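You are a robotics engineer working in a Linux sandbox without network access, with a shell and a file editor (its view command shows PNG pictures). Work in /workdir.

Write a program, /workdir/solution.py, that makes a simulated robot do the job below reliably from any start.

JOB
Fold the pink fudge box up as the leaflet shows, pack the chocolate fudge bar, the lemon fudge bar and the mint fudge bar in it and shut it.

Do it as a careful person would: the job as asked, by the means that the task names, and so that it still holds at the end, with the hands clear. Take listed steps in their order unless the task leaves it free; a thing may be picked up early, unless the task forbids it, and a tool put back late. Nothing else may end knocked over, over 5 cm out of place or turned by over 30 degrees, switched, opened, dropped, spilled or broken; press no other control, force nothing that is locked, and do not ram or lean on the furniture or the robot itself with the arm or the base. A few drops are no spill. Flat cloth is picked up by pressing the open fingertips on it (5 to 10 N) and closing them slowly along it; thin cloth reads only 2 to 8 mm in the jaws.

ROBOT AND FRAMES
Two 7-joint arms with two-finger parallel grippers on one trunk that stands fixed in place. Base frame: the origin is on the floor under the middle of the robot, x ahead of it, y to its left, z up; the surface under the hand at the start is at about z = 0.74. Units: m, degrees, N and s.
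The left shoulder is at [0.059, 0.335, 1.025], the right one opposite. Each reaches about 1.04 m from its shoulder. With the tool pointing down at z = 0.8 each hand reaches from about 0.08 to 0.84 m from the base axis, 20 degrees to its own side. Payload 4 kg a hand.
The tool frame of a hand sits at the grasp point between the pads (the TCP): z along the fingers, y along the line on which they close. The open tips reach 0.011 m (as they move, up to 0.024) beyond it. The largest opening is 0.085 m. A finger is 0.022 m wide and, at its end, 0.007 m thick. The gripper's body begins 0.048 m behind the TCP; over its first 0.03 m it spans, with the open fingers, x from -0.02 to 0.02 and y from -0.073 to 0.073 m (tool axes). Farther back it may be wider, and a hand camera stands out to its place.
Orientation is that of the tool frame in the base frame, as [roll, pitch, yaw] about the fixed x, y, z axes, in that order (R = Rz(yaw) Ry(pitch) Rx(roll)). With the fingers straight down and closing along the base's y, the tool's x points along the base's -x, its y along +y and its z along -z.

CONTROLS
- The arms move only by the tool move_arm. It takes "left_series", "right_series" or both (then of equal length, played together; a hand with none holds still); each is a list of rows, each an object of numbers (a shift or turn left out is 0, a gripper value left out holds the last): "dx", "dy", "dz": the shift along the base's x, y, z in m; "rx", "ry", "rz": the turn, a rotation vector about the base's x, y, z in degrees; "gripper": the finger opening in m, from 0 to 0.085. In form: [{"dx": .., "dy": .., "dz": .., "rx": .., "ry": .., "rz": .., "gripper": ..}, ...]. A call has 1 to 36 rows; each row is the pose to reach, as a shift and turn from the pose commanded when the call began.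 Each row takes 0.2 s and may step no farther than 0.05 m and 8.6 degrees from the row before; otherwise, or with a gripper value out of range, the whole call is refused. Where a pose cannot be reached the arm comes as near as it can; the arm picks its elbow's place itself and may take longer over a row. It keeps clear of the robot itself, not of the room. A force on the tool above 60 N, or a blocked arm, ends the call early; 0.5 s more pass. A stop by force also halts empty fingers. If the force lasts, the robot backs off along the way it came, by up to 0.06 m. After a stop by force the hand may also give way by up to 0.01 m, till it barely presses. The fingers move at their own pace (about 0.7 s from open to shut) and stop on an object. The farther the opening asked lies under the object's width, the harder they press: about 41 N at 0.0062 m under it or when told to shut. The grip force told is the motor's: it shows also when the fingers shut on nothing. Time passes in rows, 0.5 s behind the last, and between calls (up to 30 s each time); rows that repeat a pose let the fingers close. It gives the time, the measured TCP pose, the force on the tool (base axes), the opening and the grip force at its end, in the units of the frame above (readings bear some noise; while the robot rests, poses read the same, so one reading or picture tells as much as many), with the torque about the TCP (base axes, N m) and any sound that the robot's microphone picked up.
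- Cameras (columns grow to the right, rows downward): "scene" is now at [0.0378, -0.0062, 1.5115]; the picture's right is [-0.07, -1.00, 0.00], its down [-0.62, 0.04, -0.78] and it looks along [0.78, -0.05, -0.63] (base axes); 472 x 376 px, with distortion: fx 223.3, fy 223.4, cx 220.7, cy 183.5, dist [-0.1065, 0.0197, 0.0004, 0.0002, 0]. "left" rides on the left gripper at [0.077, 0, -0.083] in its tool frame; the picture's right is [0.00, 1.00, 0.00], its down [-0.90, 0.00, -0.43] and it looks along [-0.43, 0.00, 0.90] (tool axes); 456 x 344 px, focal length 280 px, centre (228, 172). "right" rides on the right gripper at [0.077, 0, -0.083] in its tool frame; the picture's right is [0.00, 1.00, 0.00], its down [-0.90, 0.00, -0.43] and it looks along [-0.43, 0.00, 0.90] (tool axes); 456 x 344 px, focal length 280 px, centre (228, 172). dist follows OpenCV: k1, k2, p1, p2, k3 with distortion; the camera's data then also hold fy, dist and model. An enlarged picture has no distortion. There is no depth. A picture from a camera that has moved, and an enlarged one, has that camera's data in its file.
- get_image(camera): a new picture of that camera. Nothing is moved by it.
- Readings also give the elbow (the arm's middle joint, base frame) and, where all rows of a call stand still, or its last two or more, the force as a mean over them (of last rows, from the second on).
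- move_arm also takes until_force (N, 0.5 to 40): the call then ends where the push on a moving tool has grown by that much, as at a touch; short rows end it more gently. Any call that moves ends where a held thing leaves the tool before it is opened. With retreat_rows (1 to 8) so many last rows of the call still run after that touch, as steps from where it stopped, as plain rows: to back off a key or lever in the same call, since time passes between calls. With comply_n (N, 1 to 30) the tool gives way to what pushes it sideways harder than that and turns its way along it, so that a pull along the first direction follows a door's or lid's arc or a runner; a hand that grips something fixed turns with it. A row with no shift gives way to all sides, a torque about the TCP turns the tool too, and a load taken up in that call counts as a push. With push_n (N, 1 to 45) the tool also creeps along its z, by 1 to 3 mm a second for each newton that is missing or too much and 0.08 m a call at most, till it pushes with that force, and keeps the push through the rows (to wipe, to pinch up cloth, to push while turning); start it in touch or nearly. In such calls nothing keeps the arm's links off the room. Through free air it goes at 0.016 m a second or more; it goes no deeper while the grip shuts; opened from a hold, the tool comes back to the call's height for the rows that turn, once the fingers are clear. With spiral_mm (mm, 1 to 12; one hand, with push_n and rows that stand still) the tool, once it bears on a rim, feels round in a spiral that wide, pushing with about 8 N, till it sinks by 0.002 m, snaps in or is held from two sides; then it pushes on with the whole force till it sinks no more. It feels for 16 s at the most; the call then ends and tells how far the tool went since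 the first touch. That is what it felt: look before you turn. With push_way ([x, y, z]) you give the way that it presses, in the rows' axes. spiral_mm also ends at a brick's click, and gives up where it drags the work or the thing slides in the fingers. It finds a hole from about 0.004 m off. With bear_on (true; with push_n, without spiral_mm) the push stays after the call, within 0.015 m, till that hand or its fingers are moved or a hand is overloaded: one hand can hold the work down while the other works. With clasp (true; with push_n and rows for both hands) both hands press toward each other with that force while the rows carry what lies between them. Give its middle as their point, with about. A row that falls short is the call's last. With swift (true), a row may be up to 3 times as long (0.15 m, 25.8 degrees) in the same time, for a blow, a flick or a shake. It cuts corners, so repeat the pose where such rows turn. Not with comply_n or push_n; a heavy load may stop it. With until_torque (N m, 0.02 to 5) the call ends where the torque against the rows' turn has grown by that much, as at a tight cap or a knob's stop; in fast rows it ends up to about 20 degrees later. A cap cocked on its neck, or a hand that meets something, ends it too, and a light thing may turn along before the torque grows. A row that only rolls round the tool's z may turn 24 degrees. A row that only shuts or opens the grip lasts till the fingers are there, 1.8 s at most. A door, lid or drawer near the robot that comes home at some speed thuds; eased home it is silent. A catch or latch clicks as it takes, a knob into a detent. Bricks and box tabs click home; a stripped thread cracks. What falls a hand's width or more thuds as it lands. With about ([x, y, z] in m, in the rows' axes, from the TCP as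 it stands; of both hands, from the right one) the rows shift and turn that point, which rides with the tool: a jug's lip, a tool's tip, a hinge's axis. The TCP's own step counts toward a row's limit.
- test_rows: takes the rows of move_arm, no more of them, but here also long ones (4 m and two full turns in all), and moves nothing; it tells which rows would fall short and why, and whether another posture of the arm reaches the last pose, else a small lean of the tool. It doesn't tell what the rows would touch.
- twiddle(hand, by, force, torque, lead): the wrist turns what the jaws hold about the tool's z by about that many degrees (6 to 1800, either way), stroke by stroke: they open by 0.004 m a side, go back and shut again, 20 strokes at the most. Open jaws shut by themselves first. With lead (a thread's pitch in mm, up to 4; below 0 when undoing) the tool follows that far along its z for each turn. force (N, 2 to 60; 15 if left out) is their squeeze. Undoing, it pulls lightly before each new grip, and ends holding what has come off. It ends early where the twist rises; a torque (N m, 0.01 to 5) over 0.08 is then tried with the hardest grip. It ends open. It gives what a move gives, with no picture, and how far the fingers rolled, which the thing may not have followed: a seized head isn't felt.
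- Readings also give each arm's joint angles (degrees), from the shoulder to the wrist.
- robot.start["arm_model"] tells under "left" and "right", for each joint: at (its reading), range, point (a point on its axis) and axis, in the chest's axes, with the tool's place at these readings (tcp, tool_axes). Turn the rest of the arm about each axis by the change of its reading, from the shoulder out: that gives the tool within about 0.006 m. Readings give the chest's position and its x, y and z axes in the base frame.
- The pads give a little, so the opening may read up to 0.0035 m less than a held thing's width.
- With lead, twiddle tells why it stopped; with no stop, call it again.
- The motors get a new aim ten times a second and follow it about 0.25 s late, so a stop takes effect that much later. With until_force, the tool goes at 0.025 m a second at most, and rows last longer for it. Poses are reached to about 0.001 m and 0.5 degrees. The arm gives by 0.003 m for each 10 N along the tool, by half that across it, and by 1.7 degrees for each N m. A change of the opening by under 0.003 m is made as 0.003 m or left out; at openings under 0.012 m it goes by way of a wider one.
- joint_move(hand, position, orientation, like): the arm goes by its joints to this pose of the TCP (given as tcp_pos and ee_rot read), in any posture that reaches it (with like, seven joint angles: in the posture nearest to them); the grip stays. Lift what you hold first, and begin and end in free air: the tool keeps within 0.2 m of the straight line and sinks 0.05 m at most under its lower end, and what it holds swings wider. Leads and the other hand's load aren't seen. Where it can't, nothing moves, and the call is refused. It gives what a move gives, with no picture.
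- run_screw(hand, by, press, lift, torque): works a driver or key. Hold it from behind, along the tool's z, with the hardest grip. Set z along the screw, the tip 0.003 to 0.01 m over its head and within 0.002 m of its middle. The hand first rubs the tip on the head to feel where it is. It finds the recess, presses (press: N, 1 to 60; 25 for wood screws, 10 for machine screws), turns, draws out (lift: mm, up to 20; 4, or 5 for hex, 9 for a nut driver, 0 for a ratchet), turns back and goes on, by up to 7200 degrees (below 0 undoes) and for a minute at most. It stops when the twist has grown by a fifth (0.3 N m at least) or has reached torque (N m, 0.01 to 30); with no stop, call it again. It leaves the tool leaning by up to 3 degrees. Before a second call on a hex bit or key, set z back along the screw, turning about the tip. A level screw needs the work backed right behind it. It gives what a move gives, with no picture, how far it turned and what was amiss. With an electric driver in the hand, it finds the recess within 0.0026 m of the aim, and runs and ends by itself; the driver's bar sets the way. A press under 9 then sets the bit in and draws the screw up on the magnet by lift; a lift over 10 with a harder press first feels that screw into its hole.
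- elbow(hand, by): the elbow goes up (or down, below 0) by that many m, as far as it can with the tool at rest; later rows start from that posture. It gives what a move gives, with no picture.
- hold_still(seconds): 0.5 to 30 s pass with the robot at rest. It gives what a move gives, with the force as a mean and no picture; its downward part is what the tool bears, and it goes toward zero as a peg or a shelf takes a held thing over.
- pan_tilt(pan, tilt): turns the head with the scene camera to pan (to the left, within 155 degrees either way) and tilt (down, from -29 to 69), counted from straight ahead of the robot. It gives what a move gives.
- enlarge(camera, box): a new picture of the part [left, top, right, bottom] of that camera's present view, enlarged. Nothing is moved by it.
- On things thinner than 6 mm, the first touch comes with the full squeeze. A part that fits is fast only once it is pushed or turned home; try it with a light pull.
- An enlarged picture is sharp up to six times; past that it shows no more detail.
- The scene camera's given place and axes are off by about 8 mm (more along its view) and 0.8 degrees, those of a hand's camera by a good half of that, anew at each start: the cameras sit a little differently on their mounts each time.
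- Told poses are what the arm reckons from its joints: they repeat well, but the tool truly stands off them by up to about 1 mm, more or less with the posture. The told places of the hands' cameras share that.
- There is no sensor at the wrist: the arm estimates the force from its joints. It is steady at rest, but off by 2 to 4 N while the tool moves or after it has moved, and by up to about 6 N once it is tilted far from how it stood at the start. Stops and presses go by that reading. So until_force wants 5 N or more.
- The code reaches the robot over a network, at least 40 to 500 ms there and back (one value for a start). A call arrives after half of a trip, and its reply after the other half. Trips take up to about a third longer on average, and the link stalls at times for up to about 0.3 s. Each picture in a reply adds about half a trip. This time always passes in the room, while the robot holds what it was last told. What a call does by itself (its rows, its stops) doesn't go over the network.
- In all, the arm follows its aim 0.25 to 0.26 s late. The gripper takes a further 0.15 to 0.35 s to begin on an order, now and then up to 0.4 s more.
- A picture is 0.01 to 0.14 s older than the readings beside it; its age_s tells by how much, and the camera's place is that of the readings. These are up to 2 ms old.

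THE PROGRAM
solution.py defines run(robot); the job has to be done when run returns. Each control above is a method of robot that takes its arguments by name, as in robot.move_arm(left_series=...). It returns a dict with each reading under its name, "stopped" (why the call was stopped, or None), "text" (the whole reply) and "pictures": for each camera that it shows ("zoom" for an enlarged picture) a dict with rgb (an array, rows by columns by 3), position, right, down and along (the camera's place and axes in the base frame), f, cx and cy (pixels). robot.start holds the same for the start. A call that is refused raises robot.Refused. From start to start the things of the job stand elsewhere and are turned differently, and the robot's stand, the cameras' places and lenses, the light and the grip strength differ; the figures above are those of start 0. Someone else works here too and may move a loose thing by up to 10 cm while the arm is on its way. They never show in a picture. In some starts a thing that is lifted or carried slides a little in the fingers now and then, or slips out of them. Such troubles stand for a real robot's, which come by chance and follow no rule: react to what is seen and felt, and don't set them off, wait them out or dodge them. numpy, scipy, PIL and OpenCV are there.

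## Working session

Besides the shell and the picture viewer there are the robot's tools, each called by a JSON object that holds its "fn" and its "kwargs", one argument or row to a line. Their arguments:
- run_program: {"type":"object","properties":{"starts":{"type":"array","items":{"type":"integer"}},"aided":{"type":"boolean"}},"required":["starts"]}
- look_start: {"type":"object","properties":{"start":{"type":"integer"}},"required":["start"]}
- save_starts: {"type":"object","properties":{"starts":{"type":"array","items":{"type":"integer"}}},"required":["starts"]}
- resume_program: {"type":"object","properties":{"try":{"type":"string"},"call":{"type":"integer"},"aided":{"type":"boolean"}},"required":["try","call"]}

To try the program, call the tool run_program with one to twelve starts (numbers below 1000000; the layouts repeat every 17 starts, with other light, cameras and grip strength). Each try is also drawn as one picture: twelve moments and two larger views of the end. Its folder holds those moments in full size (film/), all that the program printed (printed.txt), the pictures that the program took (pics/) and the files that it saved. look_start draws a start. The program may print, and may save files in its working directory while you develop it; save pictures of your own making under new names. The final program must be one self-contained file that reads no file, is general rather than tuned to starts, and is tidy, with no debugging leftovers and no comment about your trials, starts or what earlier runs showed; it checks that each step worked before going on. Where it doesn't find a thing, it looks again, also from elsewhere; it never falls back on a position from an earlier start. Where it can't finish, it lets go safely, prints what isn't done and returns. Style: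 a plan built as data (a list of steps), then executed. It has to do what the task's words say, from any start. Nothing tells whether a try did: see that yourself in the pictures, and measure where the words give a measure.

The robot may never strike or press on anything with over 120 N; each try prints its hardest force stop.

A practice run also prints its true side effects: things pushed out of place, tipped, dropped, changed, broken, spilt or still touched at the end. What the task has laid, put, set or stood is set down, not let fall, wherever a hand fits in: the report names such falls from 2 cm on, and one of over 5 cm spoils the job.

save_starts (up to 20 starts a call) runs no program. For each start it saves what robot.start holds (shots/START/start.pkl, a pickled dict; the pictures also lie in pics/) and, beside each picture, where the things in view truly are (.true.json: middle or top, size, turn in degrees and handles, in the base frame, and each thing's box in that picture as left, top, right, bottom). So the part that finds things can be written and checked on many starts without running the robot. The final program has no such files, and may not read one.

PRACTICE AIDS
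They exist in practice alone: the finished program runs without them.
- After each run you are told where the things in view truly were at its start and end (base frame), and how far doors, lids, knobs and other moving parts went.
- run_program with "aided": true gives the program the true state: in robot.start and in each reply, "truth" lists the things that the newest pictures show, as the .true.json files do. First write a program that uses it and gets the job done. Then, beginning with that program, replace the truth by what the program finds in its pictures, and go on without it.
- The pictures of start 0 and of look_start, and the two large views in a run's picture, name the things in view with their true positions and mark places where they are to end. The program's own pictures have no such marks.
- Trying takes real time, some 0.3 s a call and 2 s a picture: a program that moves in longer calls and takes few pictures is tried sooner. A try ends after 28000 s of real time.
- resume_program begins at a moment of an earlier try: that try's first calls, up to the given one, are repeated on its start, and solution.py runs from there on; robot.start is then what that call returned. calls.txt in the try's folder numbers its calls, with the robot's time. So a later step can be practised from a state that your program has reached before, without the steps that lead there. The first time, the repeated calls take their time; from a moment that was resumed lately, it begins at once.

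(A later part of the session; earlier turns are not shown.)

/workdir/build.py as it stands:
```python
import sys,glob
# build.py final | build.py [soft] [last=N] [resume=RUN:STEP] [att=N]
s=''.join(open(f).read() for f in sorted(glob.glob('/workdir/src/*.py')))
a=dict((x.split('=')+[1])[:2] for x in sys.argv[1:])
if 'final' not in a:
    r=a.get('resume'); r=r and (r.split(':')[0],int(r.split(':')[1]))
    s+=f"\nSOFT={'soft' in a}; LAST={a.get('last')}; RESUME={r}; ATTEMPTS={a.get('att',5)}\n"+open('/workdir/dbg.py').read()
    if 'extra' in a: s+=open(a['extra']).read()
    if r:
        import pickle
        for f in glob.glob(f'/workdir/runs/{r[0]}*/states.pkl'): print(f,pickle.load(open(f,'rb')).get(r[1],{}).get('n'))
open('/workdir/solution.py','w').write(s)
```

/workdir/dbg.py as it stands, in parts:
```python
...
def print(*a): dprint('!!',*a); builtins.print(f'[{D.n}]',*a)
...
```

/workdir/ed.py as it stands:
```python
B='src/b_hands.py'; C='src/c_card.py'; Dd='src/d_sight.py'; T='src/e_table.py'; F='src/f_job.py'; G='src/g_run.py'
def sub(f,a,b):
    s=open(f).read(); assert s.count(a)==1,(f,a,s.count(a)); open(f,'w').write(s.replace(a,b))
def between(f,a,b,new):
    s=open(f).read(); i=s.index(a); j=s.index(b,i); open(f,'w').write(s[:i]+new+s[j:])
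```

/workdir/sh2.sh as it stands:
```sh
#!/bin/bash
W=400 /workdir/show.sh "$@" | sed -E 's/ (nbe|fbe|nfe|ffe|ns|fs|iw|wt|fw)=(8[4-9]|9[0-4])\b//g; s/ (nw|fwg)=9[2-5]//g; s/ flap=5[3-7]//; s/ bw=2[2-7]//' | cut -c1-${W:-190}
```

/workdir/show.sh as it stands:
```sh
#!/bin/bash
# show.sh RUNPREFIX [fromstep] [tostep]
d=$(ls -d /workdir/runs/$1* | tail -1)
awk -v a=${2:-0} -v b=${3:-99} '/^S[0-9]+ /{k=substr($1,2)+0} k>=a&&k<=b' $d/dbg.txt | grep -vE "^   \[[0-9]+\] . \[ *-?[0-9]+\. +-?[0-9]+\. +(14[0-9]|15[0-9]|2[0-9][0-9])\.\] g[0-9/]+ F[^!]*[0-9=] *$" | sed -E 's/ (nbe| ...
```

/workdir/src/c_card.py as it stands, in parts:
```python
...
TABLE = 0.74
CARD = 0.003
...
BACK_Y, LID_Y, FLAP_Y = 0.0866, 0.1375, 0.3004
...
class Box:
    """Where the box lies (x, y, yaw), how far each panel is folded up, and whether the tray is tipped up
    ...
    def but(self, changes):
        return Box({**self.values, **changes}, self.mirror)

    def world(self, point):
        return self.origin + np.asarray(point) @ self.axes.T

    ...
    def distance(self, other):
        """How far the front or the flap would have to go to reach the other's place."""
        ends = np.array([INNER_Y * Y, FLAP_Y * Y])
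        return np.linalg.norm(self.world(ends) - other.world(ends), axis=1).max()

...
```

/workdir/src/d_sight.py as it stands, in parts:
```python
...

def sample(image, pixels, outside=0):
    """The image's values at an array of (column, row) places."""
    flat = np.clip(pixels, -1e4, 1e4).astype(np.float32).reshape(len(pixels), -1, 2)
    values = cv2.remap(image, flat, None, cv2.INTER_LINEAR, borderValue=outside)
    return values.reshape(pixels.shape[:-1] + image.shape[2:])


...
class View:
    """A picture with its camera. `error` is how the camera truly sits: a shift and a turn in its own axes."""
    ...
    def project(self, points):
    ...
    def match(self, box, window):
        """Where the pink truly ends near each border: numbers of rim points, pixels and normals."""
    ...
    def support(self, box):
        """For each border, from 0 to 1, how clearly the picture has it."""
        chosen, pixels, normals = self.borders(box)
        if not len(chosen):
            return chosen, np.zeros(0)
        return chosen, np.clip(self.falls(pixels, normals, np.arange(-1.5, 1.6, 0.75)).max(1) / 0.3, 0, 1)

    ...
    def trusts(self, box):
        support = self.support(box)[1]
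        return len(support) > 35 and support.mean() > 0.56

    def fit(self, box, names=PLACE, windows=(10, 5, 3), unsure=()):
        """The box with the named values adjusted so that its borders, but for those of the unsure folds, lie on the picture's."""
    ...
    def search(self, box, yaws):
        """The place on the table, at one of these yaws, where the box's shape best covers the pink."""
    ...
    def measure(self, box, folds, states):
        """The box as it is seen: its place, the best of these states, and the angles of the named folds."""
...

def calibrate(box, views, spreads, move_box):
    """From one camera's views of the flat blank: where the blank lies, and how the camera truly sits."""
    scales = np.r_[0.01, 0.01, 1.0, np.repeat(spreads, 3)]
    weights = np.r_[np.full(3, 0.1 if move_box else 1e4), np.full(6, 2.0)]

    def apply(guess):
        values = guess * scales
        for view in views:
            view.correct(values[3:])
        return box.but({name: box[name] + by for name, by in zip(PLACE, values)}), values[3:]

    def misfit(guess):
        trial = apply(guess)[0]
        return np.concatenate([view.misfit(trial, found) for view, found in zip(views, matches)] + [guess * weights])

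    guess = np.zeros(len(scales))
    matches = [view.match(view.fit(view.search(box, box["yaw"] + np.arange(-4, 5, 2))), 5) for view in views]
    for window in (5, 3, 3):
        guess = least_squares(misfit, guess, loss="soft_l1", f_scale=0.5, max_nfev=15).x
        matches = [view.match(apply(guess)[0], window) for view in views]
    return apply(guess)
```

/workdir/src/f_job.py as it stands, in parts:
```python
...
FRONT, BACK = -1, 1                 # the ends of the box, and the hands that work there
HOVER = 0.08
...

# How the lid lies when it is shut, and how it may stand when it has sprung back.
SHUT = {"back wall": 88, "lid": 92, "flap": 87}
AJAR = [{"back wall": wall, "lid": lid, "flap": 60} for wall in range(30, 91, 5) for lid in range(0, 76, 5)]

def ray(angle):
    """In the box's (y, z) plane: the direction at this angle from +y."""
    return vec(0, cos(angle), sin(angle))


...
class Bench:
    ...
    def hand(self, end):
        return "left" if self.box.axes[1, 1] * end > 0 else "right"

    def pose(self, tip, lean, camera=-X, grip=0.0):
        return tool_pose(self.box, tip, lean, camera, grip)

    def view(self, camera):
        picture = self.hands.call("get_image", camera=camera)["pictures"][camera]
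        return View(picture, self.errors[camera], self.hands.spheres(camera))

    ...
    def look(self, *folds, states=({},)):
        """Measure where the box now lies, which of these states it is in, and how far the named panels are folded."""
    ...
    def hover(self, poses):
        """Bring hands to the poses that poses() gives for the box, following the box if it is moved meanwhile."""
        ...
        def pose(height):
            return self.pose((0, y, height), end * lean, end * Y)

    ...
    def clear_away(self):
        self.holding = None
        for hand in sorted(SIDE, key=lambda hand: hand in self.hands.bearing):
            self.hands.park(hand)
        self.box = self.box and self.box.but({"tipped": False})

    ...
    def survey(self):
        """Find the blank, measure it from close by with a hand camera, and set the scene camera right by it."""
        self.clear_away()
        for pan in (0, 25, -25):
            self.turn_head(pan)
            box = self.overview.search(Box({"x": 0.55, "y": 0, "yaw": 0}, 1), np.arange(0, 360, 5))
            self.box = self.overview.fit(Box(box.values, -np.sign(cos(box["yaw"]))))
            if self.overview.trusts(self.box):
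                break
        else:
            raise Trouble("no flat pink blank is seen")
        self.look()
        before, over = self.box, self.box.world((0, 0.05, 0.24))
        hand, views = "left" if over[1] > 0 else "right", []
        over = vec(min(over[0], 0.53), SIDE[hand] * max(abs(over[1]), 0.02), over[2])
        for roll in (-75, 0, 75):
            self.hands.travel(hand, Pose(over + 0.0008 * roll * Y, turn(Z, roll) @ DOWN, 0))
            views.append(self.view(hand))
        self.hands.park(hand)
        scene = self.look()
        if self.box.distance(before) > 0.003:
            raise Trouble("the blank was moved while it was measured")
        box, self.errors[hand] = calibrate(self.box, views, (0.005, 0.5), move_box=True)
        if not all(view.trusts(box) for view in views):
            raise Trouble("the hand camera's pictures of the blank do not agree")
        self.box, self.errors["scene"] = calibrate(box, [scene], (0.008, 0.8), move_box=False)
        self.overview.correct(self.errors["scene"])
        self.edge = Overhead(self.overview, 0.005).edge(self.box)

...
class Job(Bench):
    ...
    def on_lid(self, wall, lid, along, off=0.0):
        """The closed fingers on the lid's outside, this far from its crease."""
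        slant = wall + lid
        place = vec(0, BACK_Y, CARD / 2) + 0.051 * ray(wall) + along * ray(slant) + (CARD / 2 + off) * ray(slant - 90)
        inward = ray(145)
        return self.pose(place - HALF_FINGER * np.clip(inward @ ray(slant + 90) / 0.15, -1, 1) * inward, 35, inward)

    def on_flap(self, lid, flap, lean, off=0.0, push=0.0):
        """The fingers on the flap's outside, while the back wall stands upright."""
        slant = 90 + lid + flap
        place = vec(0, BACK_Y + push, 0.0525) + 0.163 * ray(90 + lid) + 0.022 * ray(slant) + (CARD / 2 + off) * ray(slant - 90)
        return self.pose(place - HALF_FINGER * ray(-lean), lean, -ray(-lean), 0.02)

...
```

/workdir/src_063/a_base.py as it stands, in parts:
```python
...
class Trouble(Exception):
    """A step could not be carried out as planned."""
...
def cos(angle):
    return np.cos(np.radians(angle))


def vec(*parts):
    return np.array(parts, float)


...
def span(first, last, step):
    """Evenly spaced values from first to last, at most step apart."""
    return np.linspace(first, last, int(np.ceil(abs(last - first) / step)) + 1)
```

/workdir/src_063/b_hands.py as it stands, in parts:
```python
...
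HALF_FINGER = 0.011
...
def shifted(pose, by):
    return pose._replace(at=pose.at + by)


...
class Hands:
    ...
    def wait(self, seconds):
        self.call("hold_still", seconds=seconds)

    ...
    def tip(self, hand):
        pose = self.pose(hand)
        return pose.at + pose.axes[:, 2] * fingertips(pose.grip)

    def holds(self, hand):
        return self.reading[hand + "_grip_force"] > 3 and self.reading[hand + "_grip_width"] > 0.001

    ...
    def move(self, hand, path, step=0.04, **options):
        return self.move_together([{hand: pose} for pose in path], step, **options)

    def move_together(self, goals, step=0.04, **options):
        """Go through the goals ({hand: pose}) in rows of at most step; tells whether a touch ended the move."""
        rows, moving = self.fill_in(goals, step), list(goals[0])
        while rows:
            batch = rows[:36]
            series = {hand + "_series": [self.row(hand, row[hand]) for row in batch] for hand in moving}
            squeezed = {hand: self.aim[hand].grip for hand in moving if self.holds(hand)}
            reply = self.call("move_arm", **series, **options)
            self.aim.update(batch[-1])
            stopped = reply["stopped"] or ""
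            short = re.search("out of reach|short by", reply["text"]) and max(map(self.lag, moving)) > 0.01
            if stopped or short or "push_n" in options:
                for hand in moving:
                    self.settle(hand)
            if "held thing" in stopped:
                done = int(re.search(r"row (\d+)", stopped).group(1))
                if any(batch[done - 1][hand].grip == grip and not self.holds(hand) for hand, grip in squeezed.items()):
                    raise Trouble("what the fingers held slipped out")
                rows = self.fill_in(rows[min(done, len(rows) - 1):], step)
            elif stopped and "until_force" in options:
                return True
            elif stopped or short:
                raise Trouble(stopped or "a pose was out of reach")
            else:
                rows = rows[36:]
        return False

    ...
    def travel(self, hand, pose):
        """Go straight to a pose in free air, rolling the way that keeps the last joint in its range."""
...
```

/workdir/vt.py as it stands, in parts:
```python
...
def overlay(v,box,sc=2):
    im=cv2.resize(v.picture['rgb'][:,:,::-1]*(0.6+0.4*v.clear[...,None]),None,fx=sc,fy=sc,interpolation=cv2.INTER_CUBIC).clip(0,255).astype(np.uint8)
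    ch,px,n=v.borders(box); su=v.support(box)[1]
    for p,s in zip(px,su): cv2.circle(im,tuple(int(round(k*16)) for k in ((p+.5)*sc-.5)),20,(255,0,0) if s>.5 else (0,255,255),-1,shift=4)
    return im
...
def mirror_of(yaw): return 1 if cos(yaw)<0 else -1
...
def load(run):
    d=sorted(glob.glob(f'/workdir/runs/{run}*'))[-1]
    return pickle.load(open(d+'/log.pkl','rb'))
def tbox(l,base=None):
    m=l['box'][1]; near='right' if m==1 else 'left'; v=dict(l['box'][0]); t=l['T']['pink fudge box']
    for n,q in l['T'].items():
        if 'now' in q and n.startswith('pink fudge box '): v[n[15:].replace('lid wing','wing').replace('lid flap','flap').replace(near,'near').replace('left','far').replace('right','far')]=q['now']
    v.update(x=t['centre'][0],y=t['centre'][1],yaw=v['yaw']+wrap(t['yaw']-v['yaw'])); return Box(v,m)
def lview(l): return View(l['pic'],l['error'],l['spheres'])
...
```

View /workdir/v/m.png

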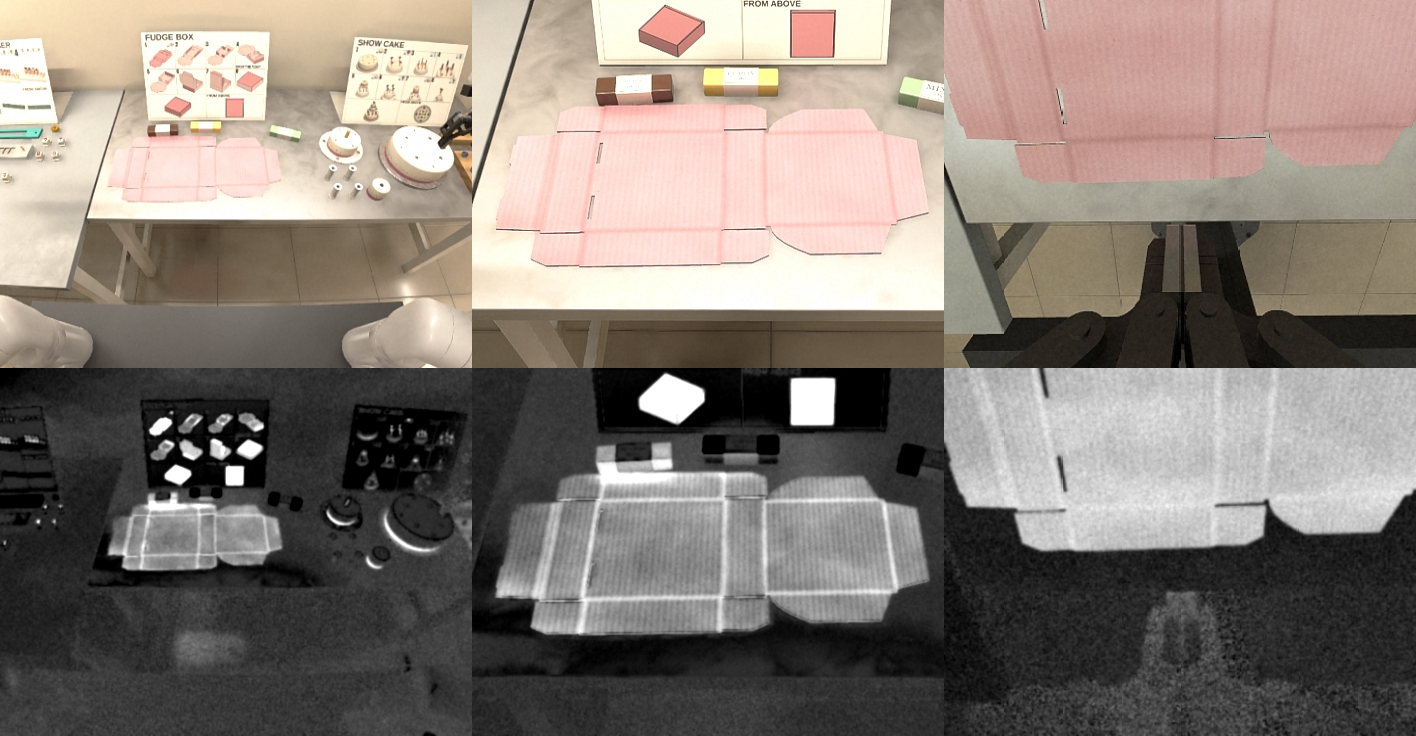

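{"fn": "save_starts", "kwargs": {
  "starts": [49,100,101,102,103,104,105,106,107,108,109,110,111,112,113,114,115,116,117,118]
}}

```text
shots/49: start.pkl, pics/000_scene.true.json, pics/000_right.true.json, pics/000_left.true.json
shots/100: start.pkl, pics/000_scene.true.json, pics/000_right.true.json, pics/000_left.true.json
shots/101: start.pkl, pics/000_scene.true.json, pics/000_right.true.json, pics/000_left.true.json
shots/102: start.pkl, pics/000_scene.true.json, pics/000_right.true.json, pics/000_left.true.json
shots/103: start.pkl, pics/000_scene.true.json, pics/000_right.true.json, pics/000_left.true.json
shots/104: start.pkl, pics/000_scene.true.json, pics/000_right.true.json, pics/000_left.true.json
shots/105: start.pkl, pics/000_scene.true.json, pics/000_right.true.json, pics/000_left.true.json
shots/106: start.pkl, pics/000_scene.true.json, pics/000_right.true.json, pics/000_left.true.json
shots/107: start.pkl, pics/000_scene.true.json, pics/000_right.true.json, pics/000_left.true.json
shots/108: start.pkl, pics/000_scene.true.json, pics/000_right.true.json, pics/000_left.true.json
shots/109: start.pkl, pics/000_scene.true.json, pics/000_right.true.json, pics/000_left.true.json
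shots/110: start.pkl, pics/000_scene.true.json, pics/000_right.true.json, pics/000_left.true.json
shots/111: start.pkl, pics/000_scene.true.json, pics/000_right.true.json, pics/000_left.true.json
shots/112: start.pkl, pics/000_scene.true.json, pics/000_right.true.json, pics/000_left.true.json
shots/113: start.pkl, pics/000_scene.true.json, pics/000_right.true.json, pics/000_left.true.json
shots/114: start.pkl, pics/000_scene.true.json, pics/000_right.true.json, pics/000_left.true.json
shots/115: start.pkl, pics/000_scene.true.json, pics/000_right.true.json, pics/000_left.true.json
shots/116: start.pkl, pics/000_scene.true.json, pics/000_right.true.json, pics/000_left.true.json
shots/117: start.pkl, pics/000_scene.true.json, pics/000_right.true.json, pics/000_left.true.json
shots/118: start.pkl, pics/000_scene.true.json, pics/000_right.true.json, pics/000_left.true.json
```

{"fn": "save_starts", "kwargs": {
  "starts": [119,120,121,122,123,124,125,126,127,128,129,130,131,132,133,134,135,136,137,138]
}}

```text
shots/119: start.pkl, pics/000_scene.true.json, pics/000_right.true.json, pics/000_left.true.json
shots/120: start.pkl, pics/000_scene.true.json, pics/000_right.true.json, pics/000_left.true.json
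shots/121: start.pkl, pics/000_scene.true.json, pics/000_right.true.json, pics/000_left.true.json
shots/122: start.pkl, pics/000_scene.true.json, pics/000_right.true.json, pics/000_left.true.json
shots/123: start.pkl, pics/000_scene.true.json, pics/000_right.true.json, pics/000_left.true.json
shots/124: start.pkl, pics/000_scene.true.json, pics/000_right.true.json, pics/000_left.true.json
shots/125: start.pkl, pics/000_scene.true.json, pics/000_right.true.json, pics/000_left.true.json
shots/126: start.pkl, pics/000_scene.true.json, pics/000_right.true.json, pics/000_left.true.json
shots/127: start.pkl, pics/000_scene.true.json, pics/000_right.true.json, pics/000_left.true.json
shots/128: start.pkl, pics/000_scene.true.json, pics/000_right.true.json, pics/000_left.true.json
shots/129: start.pkl, pics/000_scene.true.json, pics/000_right.true.json, pics/000_left.true.json
shots/130: start.pkl, pics/000_scene.true.json, pics/000_right.true.json, pics/000_left.true.json
shots/131: start.pkl, pics/000_scene.true.json, pics/000_right.true.json, pics/000_left.true.json
shots/132: start.pkl, pics/000_scene.true.json, pics/000_right.true.json, pics/000_left.true.json
shots/133: start.pkl, pics/000_scene.true.json, pics/000_right.true.json, pics/000_left.true.json
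shots/134: start.pkl, pics/000_scene.true.json, pics/000_right.true.json, pics/000_left.true.json
shots/135: start.pkl, pics/000_scene.true.json, pics/000_right.true.json, pics/000_left.true.json
shots/136: start.pkl, pics/000_scene.true.json, pics/000_right.true.json, pics/000_left.true.json
shots/137: start.pkl, pics/000_scene.true.json, pics/000_right.true.json, pics/000_left.true.json
shots/138: start.pkl, pics/000_scene.true.json, pics/000_right.true.json, pics/000_left.true.json
```

{"fn": "save_starts", "kwargs": {
  "starts": [139,140,141,142,143,144,145,146,147,148,149,150,151,152,153,154,155,156,157,158]
}}

```text
shots/139: start.pkl, pics/000_scene.true.json, pics/000_right.true.json, pics/000_left.true.json
shots/140: start.pkl, pics/000_scene.true.json, pics/000_right.true.json, pics/000_left.true.json
shots/141: start.pkl, pics/000_scene.true.json, pics/000_right.true.json, pics/000_left.true.json
shots/142: start.pkl, pics/000_scene.true.json, pics/000_right.true.json, pics/000_left.true.json
shots/143: start.pkl, pics/000_scene.true.json, pics/000_right.true.json, pics/000_left.true.json
shots/144: start.pkl, pics/000_scene.true.json, pics/000_right.true.json, pics/000_left.true.json
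shots/145: start.pkl, pics/000_scene.true.json, pics/000_right.true.json, pics/000_left.true.json
shots/146: start.pkl, pics/000_scene.true.json, pics/000_right.true.json, pics/000_left.true.json
shots/147: start.pkl, pics/000_scene.true.json, pics/000_right.true.json, pics/000_left.true.json
shots/148: start.pkl, pics/000_scene.true.json, pics/000_right.true.json, pics/000_left.true.json
shots/149: start.pkl, pics/000_scene.true.json, pics/000_right.true.json, pics/000_left.true.json
shots/150: start.pkl, pics/000_scene.true.json, pics/000_right.true.json, pics/000_left.true.json
shots/151: start.pkl, pics/000_scene.true.json, pics/000_right.true.json, pics/000_left.true.json
shots/152: start.pkl, pics/000_scene.true.json, pics/000_right.true.json, pics/000_left.true.json
shots/153: start.pkl, pics/000_scene.true.json, pics/000_right.true.json, pics/000_left.true.json
shots/154: start.pkl, pics/000_scene.true.json, pics/000_right.true.json, pics/000_left.true.json
shots/155: start.pkl, pics/000_scene.true.json, pics/000_right.true.json, pics/000_left.true.json
shots/156: start.pkl, pics/000_scene.true.json, pics/000_right.true.json, pics/000_left.true.json
shots/157: start.pkl, pics/000_scene.true.json, pics/000_right.true.json, pics/000_left.true.json
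shots/158: start.pkl, pics/000_scene.true.json, pics/000_right.true.json, pics/000_left.true.json
```

```bash
cd /workdir; cat > t16.py <<'E'
exec(open('/workdir/vt.py').read())
import json,os
def shot(n):
    s=pickle.load(open(f'/workdir/shots/{n}/start.pkl','rb')); d=json.load(open(f'/workdir/shots/{n}/pics/000_scene.true.json')); d=d if isinstance(d,list) else d['things']
    T={t['name']:t for t in d}; t=T['pink fudge box']
    return s,T,Box(dict(x=t['centre'][0],y=t['centre'][1],yaw=t['yaw']),mirror_of(t['yaw']))
def cardrgb(v,b):
    P=b.world(np.array([(x,y,.003) for x in np.linspace(-.06,.06,7) for y in np.r_[np.linspace(-.06,.06,7),np.linspace(.17,.28,7)]]))
    c=sample(v.rgb,v.project(P)); ok=sample(v.clear,v.project(P))>.99
    c=c[ok & (c[:,0]>c[:,1]+12)]; return np.median(c,0) if len(c) else np.zeros(3)
if __name__=='__main__':
    rows=[]
    for n in sorted(map(int,os.listdir('/workdir/shots'))):
        s,T,b=shot(n); v=View(s['pictures']['scene'],np.zeros(6)); rows.append((cardrgb(v,b).round().astype(int).tolist(),n))
    print(' '.join(f'{n}:{c[0]},{c[1]},{c[2]}' for c,n in sorted(rows,key=lambda r:r[0][1])))
    for d in sorted(glob.glob('/workdir/runs/06[138]_*')):
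        L=pickle.load(open(d+'/log.pkl','rb')); l=L[1]; b=tbox(l)
        k=[q for q in L if q['pic']['rgb'].shape[0]==376 and q['box']][-1]
        print(d[-7:],*[cardrgb(lview(q),b).round().astype(int) for q in (L[0],L[1],L[3])],end=' | ')
E
python3 t16.py
```

```text
139:169,117,116 100:184,128,118 1:184,132,125 129:202,135,125 146:190,136,135 121:192,139,145 130:194,139,132 149:203,139,130 119:192,140,139 123:199,141,140 150:200,141,138 153:192,141,137 137:211,142,134 3:197,143,150 104:198,143,137 117:197,143,140 118:205,143,136 113:199,145,142 114:203,146,142 2:205,147,138 142:211,147,138 131:205,148,146 122:203,149,155 15:205,151,151 16:222,151,141 101:214,151,144 136:204,151,145 5:220,152,151 6:207,153,154 8:192,155,160 112:219,155,146 125:217,155,155 154:219,155,150 110:216,156,146 135:232,156,148 155:205,156,166 116:222,158,149 126:217,158,152 9:224,159,152 141:237,159,148 105:222,160,152 120:220,160,152 144:218,160,156 14:225,163,154 108:210,163,165 158:208,163,167 107:226,164,162 138:212,164,164 0:213,165,160 102:224,165,160 115:226,165,159 133:219,165,167 124:229,166,155 11:244,167,153 13:236,167,150 140:226,168,161 143:227,168,162 103:231,169,167 148:236,172,162 152:236,173,166 157:224,174,175 109:219,177,184 128:241,177,172 145:255,178,165 106:238,179,169 111:242,180,182 7:221,181,170 156:223,182,185 127:233,184,174 151:235,187,179 132:237,191,187 4:249,199,200 10:253,203,192 134:255,204,195 147:252,204,203 12:246,205,198 49:255,223,214
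start26 [225 162 161] [214 151 150] [232 168 170] | start27 [197 150 149] [188 140 139] [211 157 154] | start19 [217 157 151] [200 140 134] [223 158 151] | start20 [214 153 149] [203 143 139] [178 128 123] | start24 [223 169 160] [224 167 157] [237 176 163] | start29 [220 153 149] [202 138 135] [199 138 136] | start30 [253 204 213] [241 187 196] [200 162 178] | start31 [235 185 195] [225 171 180] [242 173 178] | start32 [210 149 147] [195 137 136] [184 130 127] | start33 [228 177 180] [215 160 163] [210 150 147] | start38 [204 152 148] [195 143 139] [197 144 135] | start40 [226 165 159] [219 155 149] [215 146 138] | start42 [208 131 122] [193 120 111] [191 131 126] | start43 [229 173 166] [221 161 155] [209 147 139] | start44 [234 191 189] [228 180 179] [228 178 177] | start45 [216 164 166] [206 153 155] [180 128 126] | start46 [220 160 153] [211 147 141] [226 162 155] | start47 [194 142 145] [183 131 134] [211 150 151] | start48 [189 139 137] [178 128 127] [214 146 141] | start49 [255 227 219] [255 220 211] [205 163 156] | start50 [245 208 203] [245 202 196] [218 179 173] | start51 [246 170 159] [232 156 146] [238 181 181] | start52 [227 168 163] [216 156 151] [217 152 146] | start58 [200 137 130] [188 129 121] [194 127 118] | 
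```

```bash
cd /workdir && python3 - <<'E'
exec(open('/workdir/vt.py').read())
for run in ('068_start49','068_start50','063_start30','068_start46'):
    L=load(run); l=L[1]; im=cv2.GaussianBlur(l['pic']['rgb'].astype(np.float32),(0,0),2)
    light=im.mean(-1)+15; p=im@np.float32([1,-1.7,.7]); q=p*np.sqrt(np.median(light)/light)
    print(run,np.percentile(q,[25,50,70,80,90,96,99]).round())
    print(' '.join(f"{im[y,200].round().astype(int).tolist()}:{q[y,200]:.0f}".replace(' ','') for y in range(100,320,18)))
E
```

```text
068_start49 [-2.  3. 25. 28. 34. 42. 88.]
[111,87,77]:26 [254,206,197]:43 [254,210,201]:37 [254,219,211]:28 [254,222,213]:26 [254,222,214]:26 [254,224,216]:24 [254,221,212]:27 [254,223,215]:26 [254,225,217]:24 [255,254,239]:-9 [255,255,246]:-6 [182,176,164]:-2
068_start50 [ 2.  4. 34. 37. 38. 41. 50.]
[209,193,175]:3 [244,200,194]:37 [243,199,193]:38 [245,204,198]:35 [245,202,197]:36 [246,205,200]:35 [245,203,198]:36 [244,200,195]:38 [244,201,196]:37 [244,203,198]:35 [66,52,40]:9 [63,52,40]:4 [68,56,43]:4
063_start30 [-2. -1. 50. 55. 56. 57. 60.]
[169,168,164]:-2 [235,178,187]:57 [229,175,183]:55 [237,183,191]:55 [239,182,192]:58 [243,189,199]:55 [243,189,198]:54 [240,185,194]:55 [242,187,197]:56 [245,192,203]:54 [77,73,64]:-2 [58,53,43]:-1 [60,54,45]:-1
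068_start46 [ 4.  6. 53. 55. 55. 56. 57.]
[206,142,135]:56 [205,141,135]:56 [208,144,138]:56 [211,147,141]:55 [213,149,143]:55 [214,150,144]:55 [212,148,142]:56 [203,141,134]:54 [200,138,132]:55 [175,128,121]:42 [59,47,36]:6 [55,44,34]:5 [65,53,41]:4
```

```bash
cd /workdir && python3 - <<'E'
exec(open('/workdir/vt.py').read())
L=load('068_start49'); l=L[1]; v=lview(l); b=v.measure(Box(*l['box']),(),({},))
print(v.support(b)[1].mean(), np.percentile(v.pink,[25,50,80,96]))
a=overlay(v,b); p=cv2.resize(cv2.cvtColor((np.clip(v.pink*.7+.15,0,1)*255).astype(np.uint8),cv2.COLOR_GRAY2BGR),None,fx=2,fy=2)
cv2.imwrite('/workdir/v/m.png',np.vstack([a[150:600],p[150:600]]))
print(v.rgb[95:125,200].astype(int).tolist()); print(v.pink[95:125,200]); print(v.pink[258:280,200]); print(v.pink[200,20:45])
E
```

```text
0.64827436 [-0.    0.09  0.63  1.  ]
[[120, 98, 87], [111, 87, 76], [95, 69, 59], [82, 56, 47], [80, 55, 45], [71, 48, 39], [62, 40, 31], [61, 41, 31], [59, 43, 34], [137, 123, 113], [163, 144, 134], [182, 146, 138], [246, 190, 183], [250, 185, 178], [255, 193, 184], [254, 193, 184], [255, 198, 190], [255, 199, 190], [255, 201, 191], [255, 202, 192], [255, 202, 193], [254, 203, 194], [255, 206, 197], [255, 209, 201], [255, 211, 202], [255, 211, 203], [255, 212, 203], [255, 216, 206], [255, 219, 209], [255, 221, 210]]
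[0.52 0.58 0.65 0.69 0.67 0.64 0.59 0.5  0.36 0.28 0.42 0.77 1.09 1.26 1.24 1.2  1.14 1.08 1.04 1.03 1.02 0.98 0.94 0.89 0.85 0.82 0.79 0.72 0.66 0.62]
[ 0.55  0.54  0.54  0.55  0.56  0.56  0.56  0.54  0.53  0.53  0.49  0.42  0.55  0.43  0.09  0.   -0.02 -0.06 -0.09 -0.14 -0.17 -0.17]
[-0.12 -0.11 -0.1  -0.11 -0.11 -0.11 -0.08 -0.05 -0.05 -0.02  0.06  0.24  0.38  0.44  0.47  0.51  0.53  0.54  0.51  0.47  0.47  0.5   0.51  0.48  0.43]
```

View /workdir/v/m.png

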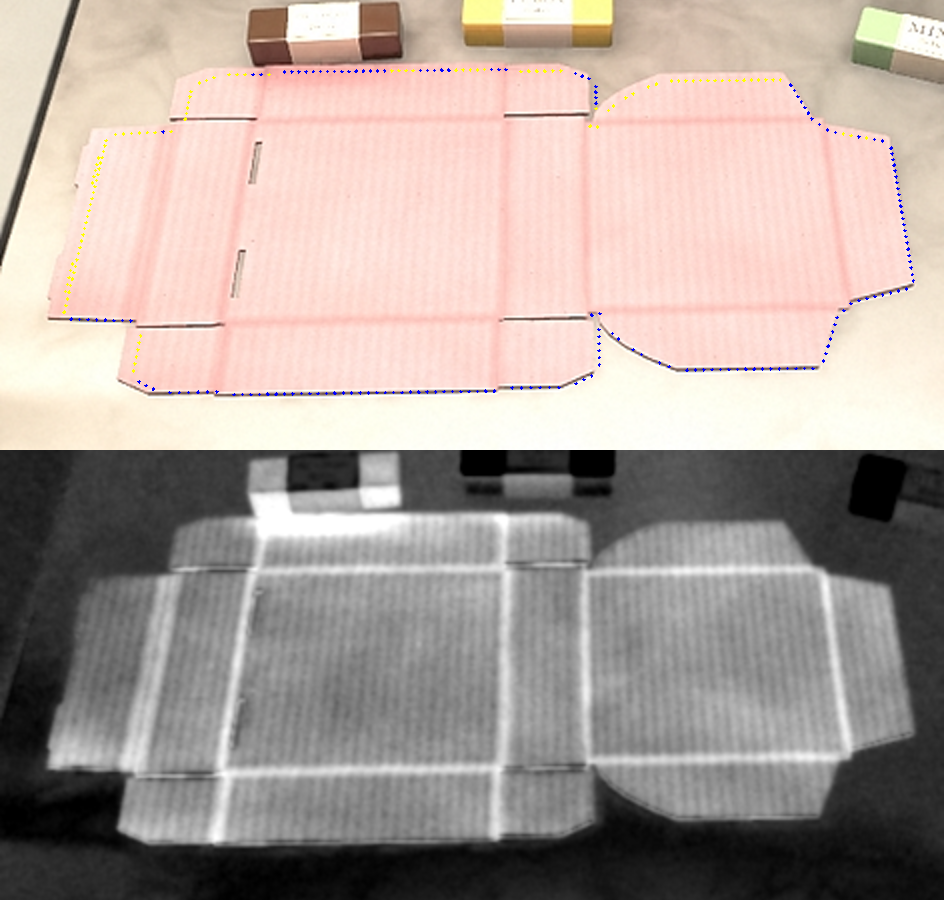

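```bash
cd /workdir && python3 - <<'E'
from ed import *
sub(Dd,"""    matches = [view.match(view.fit(view.search(box, box["yaw"] + np.arange(-4, 5, 2))), 5) for view in views]
    for window in (5, 3, 3):
""","""    matches = [view.match(view.fit(view.search(box, box["yaw"] + np.arange(-4, 5, 2))), 10) for view in views]
    for window in (10, 5, 3, 3):
""")
sub(F,"""            self.box = self.overview.fit(Box(box.values, -np.sign(cos(box["yaw"]))))
            if self.overview.trusts(self.box):
                break
        else:
            raise Trouble("no flat pink blank is seen")
""","""            box = Box(box.values, -np.sign(cos(box["yaw"])))
            self.box, error = calibrate(box, [self.overview], SCENE_SPREAD, move_box=True)
            if self.overview.trusts(self.box):
                break
        else:
            raise Trouble("no flat pink blank is seen")
        self.errors["scene"] = error
""")
sub(F,"calibrate(self.box, views, (0.005, 0.5), move_box=True)","calibrate(self.box, views, HAND_SPREAD, move_box=True)")
sub(F,"calibrate(box, [scene], (0.008, 0.8), move_box=False)","calibrate(box, [scene], SCENE_SPREAD, move_box=False)")
sub(F,"if self.box.distance(before) > 0.003:","if self.box.distance(before) > 0.004:")
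sub(Dd,"""def sample(image""","""SCENE_SPREAD = (0.008, 0.008, 0.02, 0.8, 0.8, 0.8)      # how far a camera may sit off its told place and axes
HAND_SPREAD = (0.005, 0.005, 0.005, 0.5, 0.5, 0.5)


def sample(image""")
sub(Dd,"scales = np.r_[0.01, 0.01, 1.0, np.repeat(spreads, 3)]","scales = np.r_[0.01, 0.01, 1.0, spread]")
sub(Dd,"def calibrate(box, views, spreads, move_box):","def calibrate(box, views, spread, move_box):")
E
cat > t17.py <<'E'
exec(open('/workdir/vt.py').read())
from multiprocessing import Pool
def one(a):
    d,dz=a; L=pickle.load(open(d+'/log.pkl','rb'))[:6]
    def V(k,err):
        p=dict(L[k]['pic'])
        if p['rgb'].shape[0]==376: p['position']=np.array(p['position'])+dz*np.array(L[0]['pic']['along'])
        return View(p,err,L[k]['spheres'])
    t0=time.time(); o=V(0,np.zeros(6)); b=o.search(Box(dict(x=.55,y=0,yaw=0),1),np.arange(0,360,5)); b=Box(b.values,-np.sign(cos(b['yaw'])))
    b,e=calibrate(b,[o],SCENE_SPREAD,True); s0=o.support(b)[1].mean()
    z=V(1,e); b1=z.measure(b,(),({},)); s1=z.support(b1)[1].mean(); z2=V(5,e); b2=z2.measure(b1,(),({},))
    hv=[V(k,np.zeros(6)) for k in (2,3,4)]; b3,eh=calibrate(b2,hv,HAND_SPREAD,True); sh=min(v.support(b3)[1].mean() for v in hv)
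    b4,e2=calibrate(b3,[z2],SCENE_SPREAD,False); tb=tbox(L[5])
    return f"{d[-7:]} dz{dz*1000:.0f} sup {s0:.2f} {s1:.2f} {sh:.2f} {z2.support(b4)[1].mean():.2f} moved {b1.distance(b2)*1000:.1f} err {b4.distance(tb)*1000:.1f} ez {e2[2]*1000:.0f} t{time.time()-t0:.0f}",min(s0,s1),b1.distance(b2),b4.distance(tb),e2[2]+dz
ds=sorted(glob.glob('/workdir/runs/06[138]_*'))
with Pool(4) as p:
    for dz in (0,.03,-.03):
        r=p.map(one,[(d,dz) for d in ds]); A=np.array([q[1:] for q in r])
        print(dz,'min sup',A[:,0].min().round(2),'moved',A[:,1].max().round(4),'err mean/max',A[:,2].mean().round(4),A[:,2].max().round(4)); print((A[:,3]*1000).round().astype(int))
        for q in r:
            if q[1]<.85 or q[2]>.001 or q[3]>.003 or '49' in q[0][:8]: print('  ',q[0])
E
nproc; OMP_NUM_THREADS=1 OPENBLAS_NUM_THREADS=1 timeout 550 python3 t17.py
```

```text
2
0 min sup 0.88 moved 0.0002 err mean/max 0.0024 0.0047
[-14  15  10  11   5   7  -1   1  20   9   1  10  15  14   5  17   2 -13  -9  18  13   7   7  19]
   start27 dz0 sup 0.99 1.00 1.00 1.00 moved 0.1 err 4.0 ez 15 t3
   start19 dz0 sup 0.99 1.00 1.00 1.00 moved 0.2 err 3.5 ez 10 t3
   start30 dz0 sup 0.99 1.00 1.00 1.00 moved 0.0 err 3.2 ez -1 t3
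   start33 dz0 sup 0.99 1.00 1.00 1.00 moved 0.1 err 3.6 ez 9 t3
   start45 dz0 sup 0.99 1.00 1.00 1.00 moved 0.0 err 4.7 ez 17 t2
   start49 dz0 sup 0.92 0.88 0.99 0.88 moved 0.2 err 2.5 ez 18 t3
   start50 dz0 sup 0.96 0.99 0.99 0.99 moved 0.2 err 3.9 ez 13 t3
   start51 dz0 sup 0.99 1.00 0.98 1.00 moved 0.0 err 3.6 ez 7 t3
0.03 min sup 0.88 moved 0.0002 err mean/max 0.0024 0.0047
[-14  15  10  11   5   7  -1   1  20   9   1  10  15  14   6  17   2 -13  -9  18  13   7   7  19]
   start27 dz30 sup 0.99 1.00 1.00 1.00 moved 0.1 err 4.0 ez -15 t3
   start19 dz30 sup 0.99 1.00 1.00 1.00 moved 0.2 err 3.5 ez -20 t3
   start30 dz30 sup 0.99 1.00 1.00 1.00 moved 0.0 err 3.2 ez -31 t3
   start33 dz30 sup 0.99 1.00 1.00 1.00 moved 0.1 err 3.6 ez -21 t3
   start45 dz30 sup 0.99 1.00 1.00 1.00 moved 0.0 err 4.7 ez -13 t3
   start49 dz30 sup 0.92 0.88 0.99 0.88 moved 0.2 err 2.5 ez -12 t3
   start50 dz30 sup 0.96 0.99 0.99 0.99 moved 0.1 err 3.9 ez -17 t3
   start51 dz30 sup 0.99 1.00 0.98 1.00 moved 0.0 err 3.6 ez -23 t3
-0.03 min sup 0.88 moved 0.0002 err mean/max 0.0024 0.0047
[-14  15  10  11   5   7  -1   1  20   9   1  10  15  14   5  17   2 -14 -10  18  13   7   7  19]
   start27 dz-30 sup 0.99 1.00 1.00 1.00 moved 0.1 err 4.1 ez 45 t3
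   start19 dz-30 sup 0.99 1.00 1.00 1.00 moved 0.2 err 3.5 ez 40 t3
   start30 dz-30 sup 0.99 1.00 1.00 1.00 moved 0.0 err 3.2 ez 29 t3
   start33 dz-30 sup 0.99 1.00 1.00 1.00 moved 0.1 err 3.6 ez 39 t3
   start45 dz-30 sup 0.99 1.00 1.00 1.00 moved 0.0 err 4.7 ez 47 t3
   start49 dz-30 sup 0.92 0.88 0.99 0.88 moved 0.2 err 2.6 ez 48 t3
   start50 dz-30 sup 0.97 0.99 0.99 0.99 moved 0.1 err 3.9 ez 43 t3
   start51 dz-30 sup 0.99 1.00 0.98 1.00 moved 0.0 err 3.6 ez 37 t3
```

```bash
cd /workdir && f() { W=250 ./sh2.sh $1 $2 $3 | sed -E 's/ (ch|le|mi)\[.*//; s/ err \[[^]]*\] [-0-9.]+//; s/ (nbe|fbe|nfe|ffe|ns|fs)=[0-9]+//g' | cut -c1-130; }; f 068_start42 9 9 | sed -n '12,28p'; echo; f 068_start43 9 9 | sed -n '12,26p'; echo; W=250 ./sh2.sh 068_start42 11 11 | head -22 | cut -c1-150
```

```text
 [155] l [0 -148 101] g30/0 F[1 -0 -1] wt=45 fw=30 
 [158] l [-1 -175 57] g49/0 F[-0 -0 -0] wt=45 fw=30 
 [159] l [0 -115 58] g49/0 F[0 -1 -1] iw=4 wt=63 fw=57 
 [160] l [-1 -69 39] g40/2 F[2 -1 7] iw=24 
 [161] l [-2 -74 16] g29/3 F[-1 0 5] iw=52 wt=98 
 [162] l [-1 -76 17] g26/3 F[-0 -1 1] iw=57 wt=98 
 [163] l [-0 -78 19] g22/5 F[-1 1 -4] iw=62 wt=97 
 [164] l [0 -79 23] g20/9 F[1 2 -2] iw=63 wt=96 
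 [165] l [0 -80 23] g20/15 F[0 5 -5] iw=66 wt=95 
 [166] l [1 -82 25] g18/20 F[-1 3 -8] iw=74 
 [167] l [1 -82 27] g17/17 F[-1 3 -9] iw=80 
 [168] l [1 -83 30] g16/16 F[-1 3 -12] bw=2 wt=81 
 [169] l [1 -83 34] g15/13 F[-1 1 -13] bw=3 wt=77 
!! Could not roll the inner wall over and lock it: the fingers did not get the doubled wall.
 [170] l [1 -82 36] g27/2 F[-1 2 2] iw=69 wt=73 
 [173] r [2 22 14] g0/17 F[-1 2 0] iw=49 wt=56 fw=51 
 [174] r [2 22 64] g0/17 F[-1 -0 0] iw=49 wt=56 fw=51 

 [155] l [0 -147 102] g30/0 F[1 -1 -0] fw=30 wt=45 
 [158] l [-1 -175 59] g49/0 F[1 -0 -0] fw=30 wt=45 
 [159] l [0 -116 59] g49/0 F[3 -2 0] fw=57 wt=63 iw=4 
 [160] l [-1 -72 39] g34/7 F[2 -6 8] wt=95 iw=24 
 [161] l [-1 -75 17] g29/3 F[0 -2 5] wt=98 iw=52 
 [162] l [-1 -78 18] g24/4 F[-1 -2 1] wt=97 iw=60 
 [163] l [-0 -77 19] g25/2 F[1 0 -0] wt=96 iw=58 stopped in row 1 (left hand): the held thing left the tool
!! Could not roll the inner wall over and lock it: what the fingers held slipped out.
 [166] r [0 21 18] g0/17 F[-0 1 1] fw=52 wt=56 iw=29 
 [167] r [1 21 69] g0/16 F[-0 1 -0] fw=52 wt=56 iw=29 
 L[170] sup 326 0.88 front wall 52/52 back wall 0/0 lid 0/-0 fw=52 wt=56 iw=29
 [172] r [0 21 100] g0/17 F[1 1 0] fw=52 wt=56 iw=29 
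 L[173] sup 284 0.86 fw=52 wt=56 iw=29
 [174] r [-0 20 9] g0/12 F[-0 2 2] fw=51 wt=56 iw=29 
 [175] r [-1 20 9] g0/12 F[6 11 33] fw=51 wt=56 iw=29 

S11 [220] t=491 fold the back wall up
 [226] r [82 36 70] g40/0 F[0 1 0] err [2.2 1.6] -0.5 
 L[227] sup 136 0.93 err [2.3 1.5] -0.5
 [228] r [83 36 19] g40/0 F[-1 3 1] err [2.3 1.5] -0.5 
 [229] r [82 36 18] g3/16 F[-1 3 1] err [0.3 1.5] -0.5 
 [230] r [82 91 62] g3/16 F[-1 0 6] err [0.9 45.5] 0.5 bw=10 
 [231] r [82 91 62] g3/16 F[-1 0 5] err [0.9 45.5] 0.5 bw=10 
 [232] r [82 35 109] g40/0 F[-1 -0 1] err [-2.7 -1.6] -0.5 bw=3 
 L[235] sup 371 0.95 back wall 1/3 err [2 1.1] -0.4 bw=3
!! Could not fold the back wall up: the back wall stands at 1 degrees only.
 [237] r [83 36 70] g40/0 F[0 1 1] err [2 1.1] -0.4 bw=3 
 L[238] sup 134 0.92 err [2.4 1 ] -0.3 bw=3
 [239] r [83 36 19] g40/0 F[1 2 0] err [2.4 1 ] -0.3 bw=3 
 [240] r [83 36 17] g3/16 F[1 2 1] err [2.4 1 ] -0.3 bw=3 
 [241] r [83 92 59] g3/16 F[-2 2 3] err [1.6 65 ] 0.7 lid=3 bw=71 
 [242] r [83 91 58] g3/16 F[-2 2 3] err [1.6 65 ] 0.7 lid=2 bw=72 
 [243] r [83 36 109] g40/0 F[2 1 -0] err [1.4 1 ] -0.3 lid=2 
 L[246] sup 366 0.97 back wall 26/27 err [2 1.5] -0.6
```

```bash
cd /workdir && python3 - <<'E'
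from ed import *
sub(F,'''# How the lid lies when it is shut, and how it may stand when it has sprung back.
SHUT = {"back wall": 88, "lid": 92, "flap": 87}
''','''# How the lid lies when it is shut, when its flap stands on the front wall, and when it has sprung back.
SHUT = {"back wall": 88, "lid": 92, "flap": 87}
CAUGHT = {"back wall": 86, "lid": 79, "flap": 89}
''')
s=open(F).read(); i=s.index('    def on_flap(self')
s=s[:i]+'''    def on_flap(self, lid, flap, off=0.0):
        """The fingers on the flap's outside, while the back wall stands upright; it gives as the flap is bent."""
        lean, given = (np.interp(flap, (60, 105), ends) for ends in ((-25, -12), (0, 0.006)))
        slant = 90 + lid + flap
        crease = vec(0, BACK_Y + given, 0.0525) + 0.163 * ray(90 + lid)
        place = crease + 0.02 * ray(slant) + (CARD / 2 + off) * ray(slant - 90)
        return self.pose(place - HALF_FINGER * ray(-lean), lean, -ray(-lean), 0.02)

    def behind(self, end, off, height):
        """Open fingers against the outside of the wall at this end."""
        return self.pose((0, end * (0.0883 + HALF_FINGER * cos(25) + off), height), 25 * end, end * Y, 0.07)

    def bring_lid_over(self):
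        """While the front hand backs the box, push the lid up and over; then take it over by its flap."""
        hands, front, back = self.hands, self.hand(FRONT), self.hand(BACK)
        wall, lid, flap = (self.box[name] for name in ("back wall", "lid", "flap"))

        def under(out, up):
            return shifted(self.on_lid(wall, lid, 0.145), self.box.axes @ vec(0, out, up - 0.015))

        self.hover(lambda: {front: self.behind(FRONT, 0.02, HOVER), back: under(0.05, HOVER)})
        hands.move(front, [self.behind(FRONT, 0.02, 0.018), self.behind(FRONT, 0, 0.018)])
        hands.move(back, [under(0.05, 0)])
        hands.move(back, [under(0, 0)], step=0.01)
        up = [self.on_lid(angle, lid, np.interp(angle, (wall, 90), (0.145, 0.125))) for angle in span(wall, 90, 4.5)]
        hands.move(back, up + [self.on_lid(90, angle, 0.125) for angle in span(lid, 60, 3.5)])
        hands.move(front, [self.behind(FRONT, 0.04, 0.028), self.on_flap(59, flap, 0.04)])
        hands.move(front, [self.on_flap(59, flap, 0.005)] + [self.on_flap(61, flap + 5)] * 2, step=0.01)
        hands.move(back, [self.on_lid(90, 60, 0.125, 0.03)])
        hands.travel(back, self.behind(BACK, 0.04, 0.12))

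    def tuck_flap(self, lid, flap):
        """While the back hand backs the box, bend the flap in from these angles and lead it down behind the front wall."""
        hands, front = self.hands, self.hand(FRONT)
        hands.move(self.hand(BACK), [self.behind(BACK, 0.03, 0.025)] + [self.behind(BACK, 0, 0.025)] * 2, step=0.02)
        hands.move(front, [self.on_flap(lid, angle) for angle in span(flap, 104, 5)] +
                   [self.on_flap(angle, 104) for angle in span(lid, 80, 2.5)], step=0.012)
        hands.move(front, [self.on_flap(80, 104, 0.012)], step=0.005)

    def press_lid(self):
        hands, front = self.hands, self.hand(FRONT)
        over, down = (self.pose((0, -0.055, height), -12, -Y, 0.02) for height in (0.1, 0.054))
        hands.move(front, [shifted(hands.aim[front], 0.045 * Z), over, over])
        if hands.move(front, [down] * 2, step=0.006, until_force=12) and hands.tip(front)[2] > TABLE + 0.06:
            raise Trouble("the flap does not slide in")
        hands.wait(10)
        hands.move(front, [over], step=0.015)
        hands.move(self.hand(BACK), [self.behind(BACK, 0.03, 0.03)])

    def shut(self):
        """Bring the lid over, tuck its flap behind the front wall and press it down."""
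        self.clear_away()
        self.look(states=[{}, CAUGHT] + AJAR)
        if self.box["lid"] > 70:
            self.box = self.box.but(CAUGHT)
            self.hover(lambda: {self.hand(FRONT): self.on_flap(74, 85, 0.03), self.hand(BACK): self.behind(BACK, 0.04, 0.12)})
            self.tuck_flap(74, 85)
        else:
            self.bring_lid_over()
            self.tuck_flap(62, self.box["flap"] + 5)
        self.press_lid()
        self.clear_away()
        self.hands.wait(5)
        self.box = self.box.but(SHUT)
        self.look("lid", states=[{}, CAUGHT] + AJAR)
        if self.box["lid"] < 86:
            raise Trouble("the lid did not stay down")
'''
open(F,'w').write(s)
sub(F,'for lid in range(0, 76, 5)]','for lid in range(0, 71, 5)]')
sub(B,'''    def holds(self, hand):
        return self.reading[hand + "_grip_force"] > 3 and''','''    def holds(self, hand, force=3):
        return self.reading[hand + "_grip_force"] > force and''')
sub(B,'for hand in moving if self.holds(hand)}','for hand in moving if self.holds(hand, 10)}')
E
python3 build.py resume=068:19 | tr '\n' ' ' | sed 's#/workdir/runs/068_start##g; s#/states.pkl##g'; sed -n '360,365p' runs/068_start43/calls.txt | cut -c1-120
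```

```text
50 349 42 395 51 334 43 340 58 310 48 358 45 326 46 356 49 None 44 323 52 320 47 354 360 829.1 s move_arm
361 832.8 s move_arm
362 834.4 s move_arm
363 838.8 s move_arm
364 839.0 s enlarge
365 845.6 s move_arm
```

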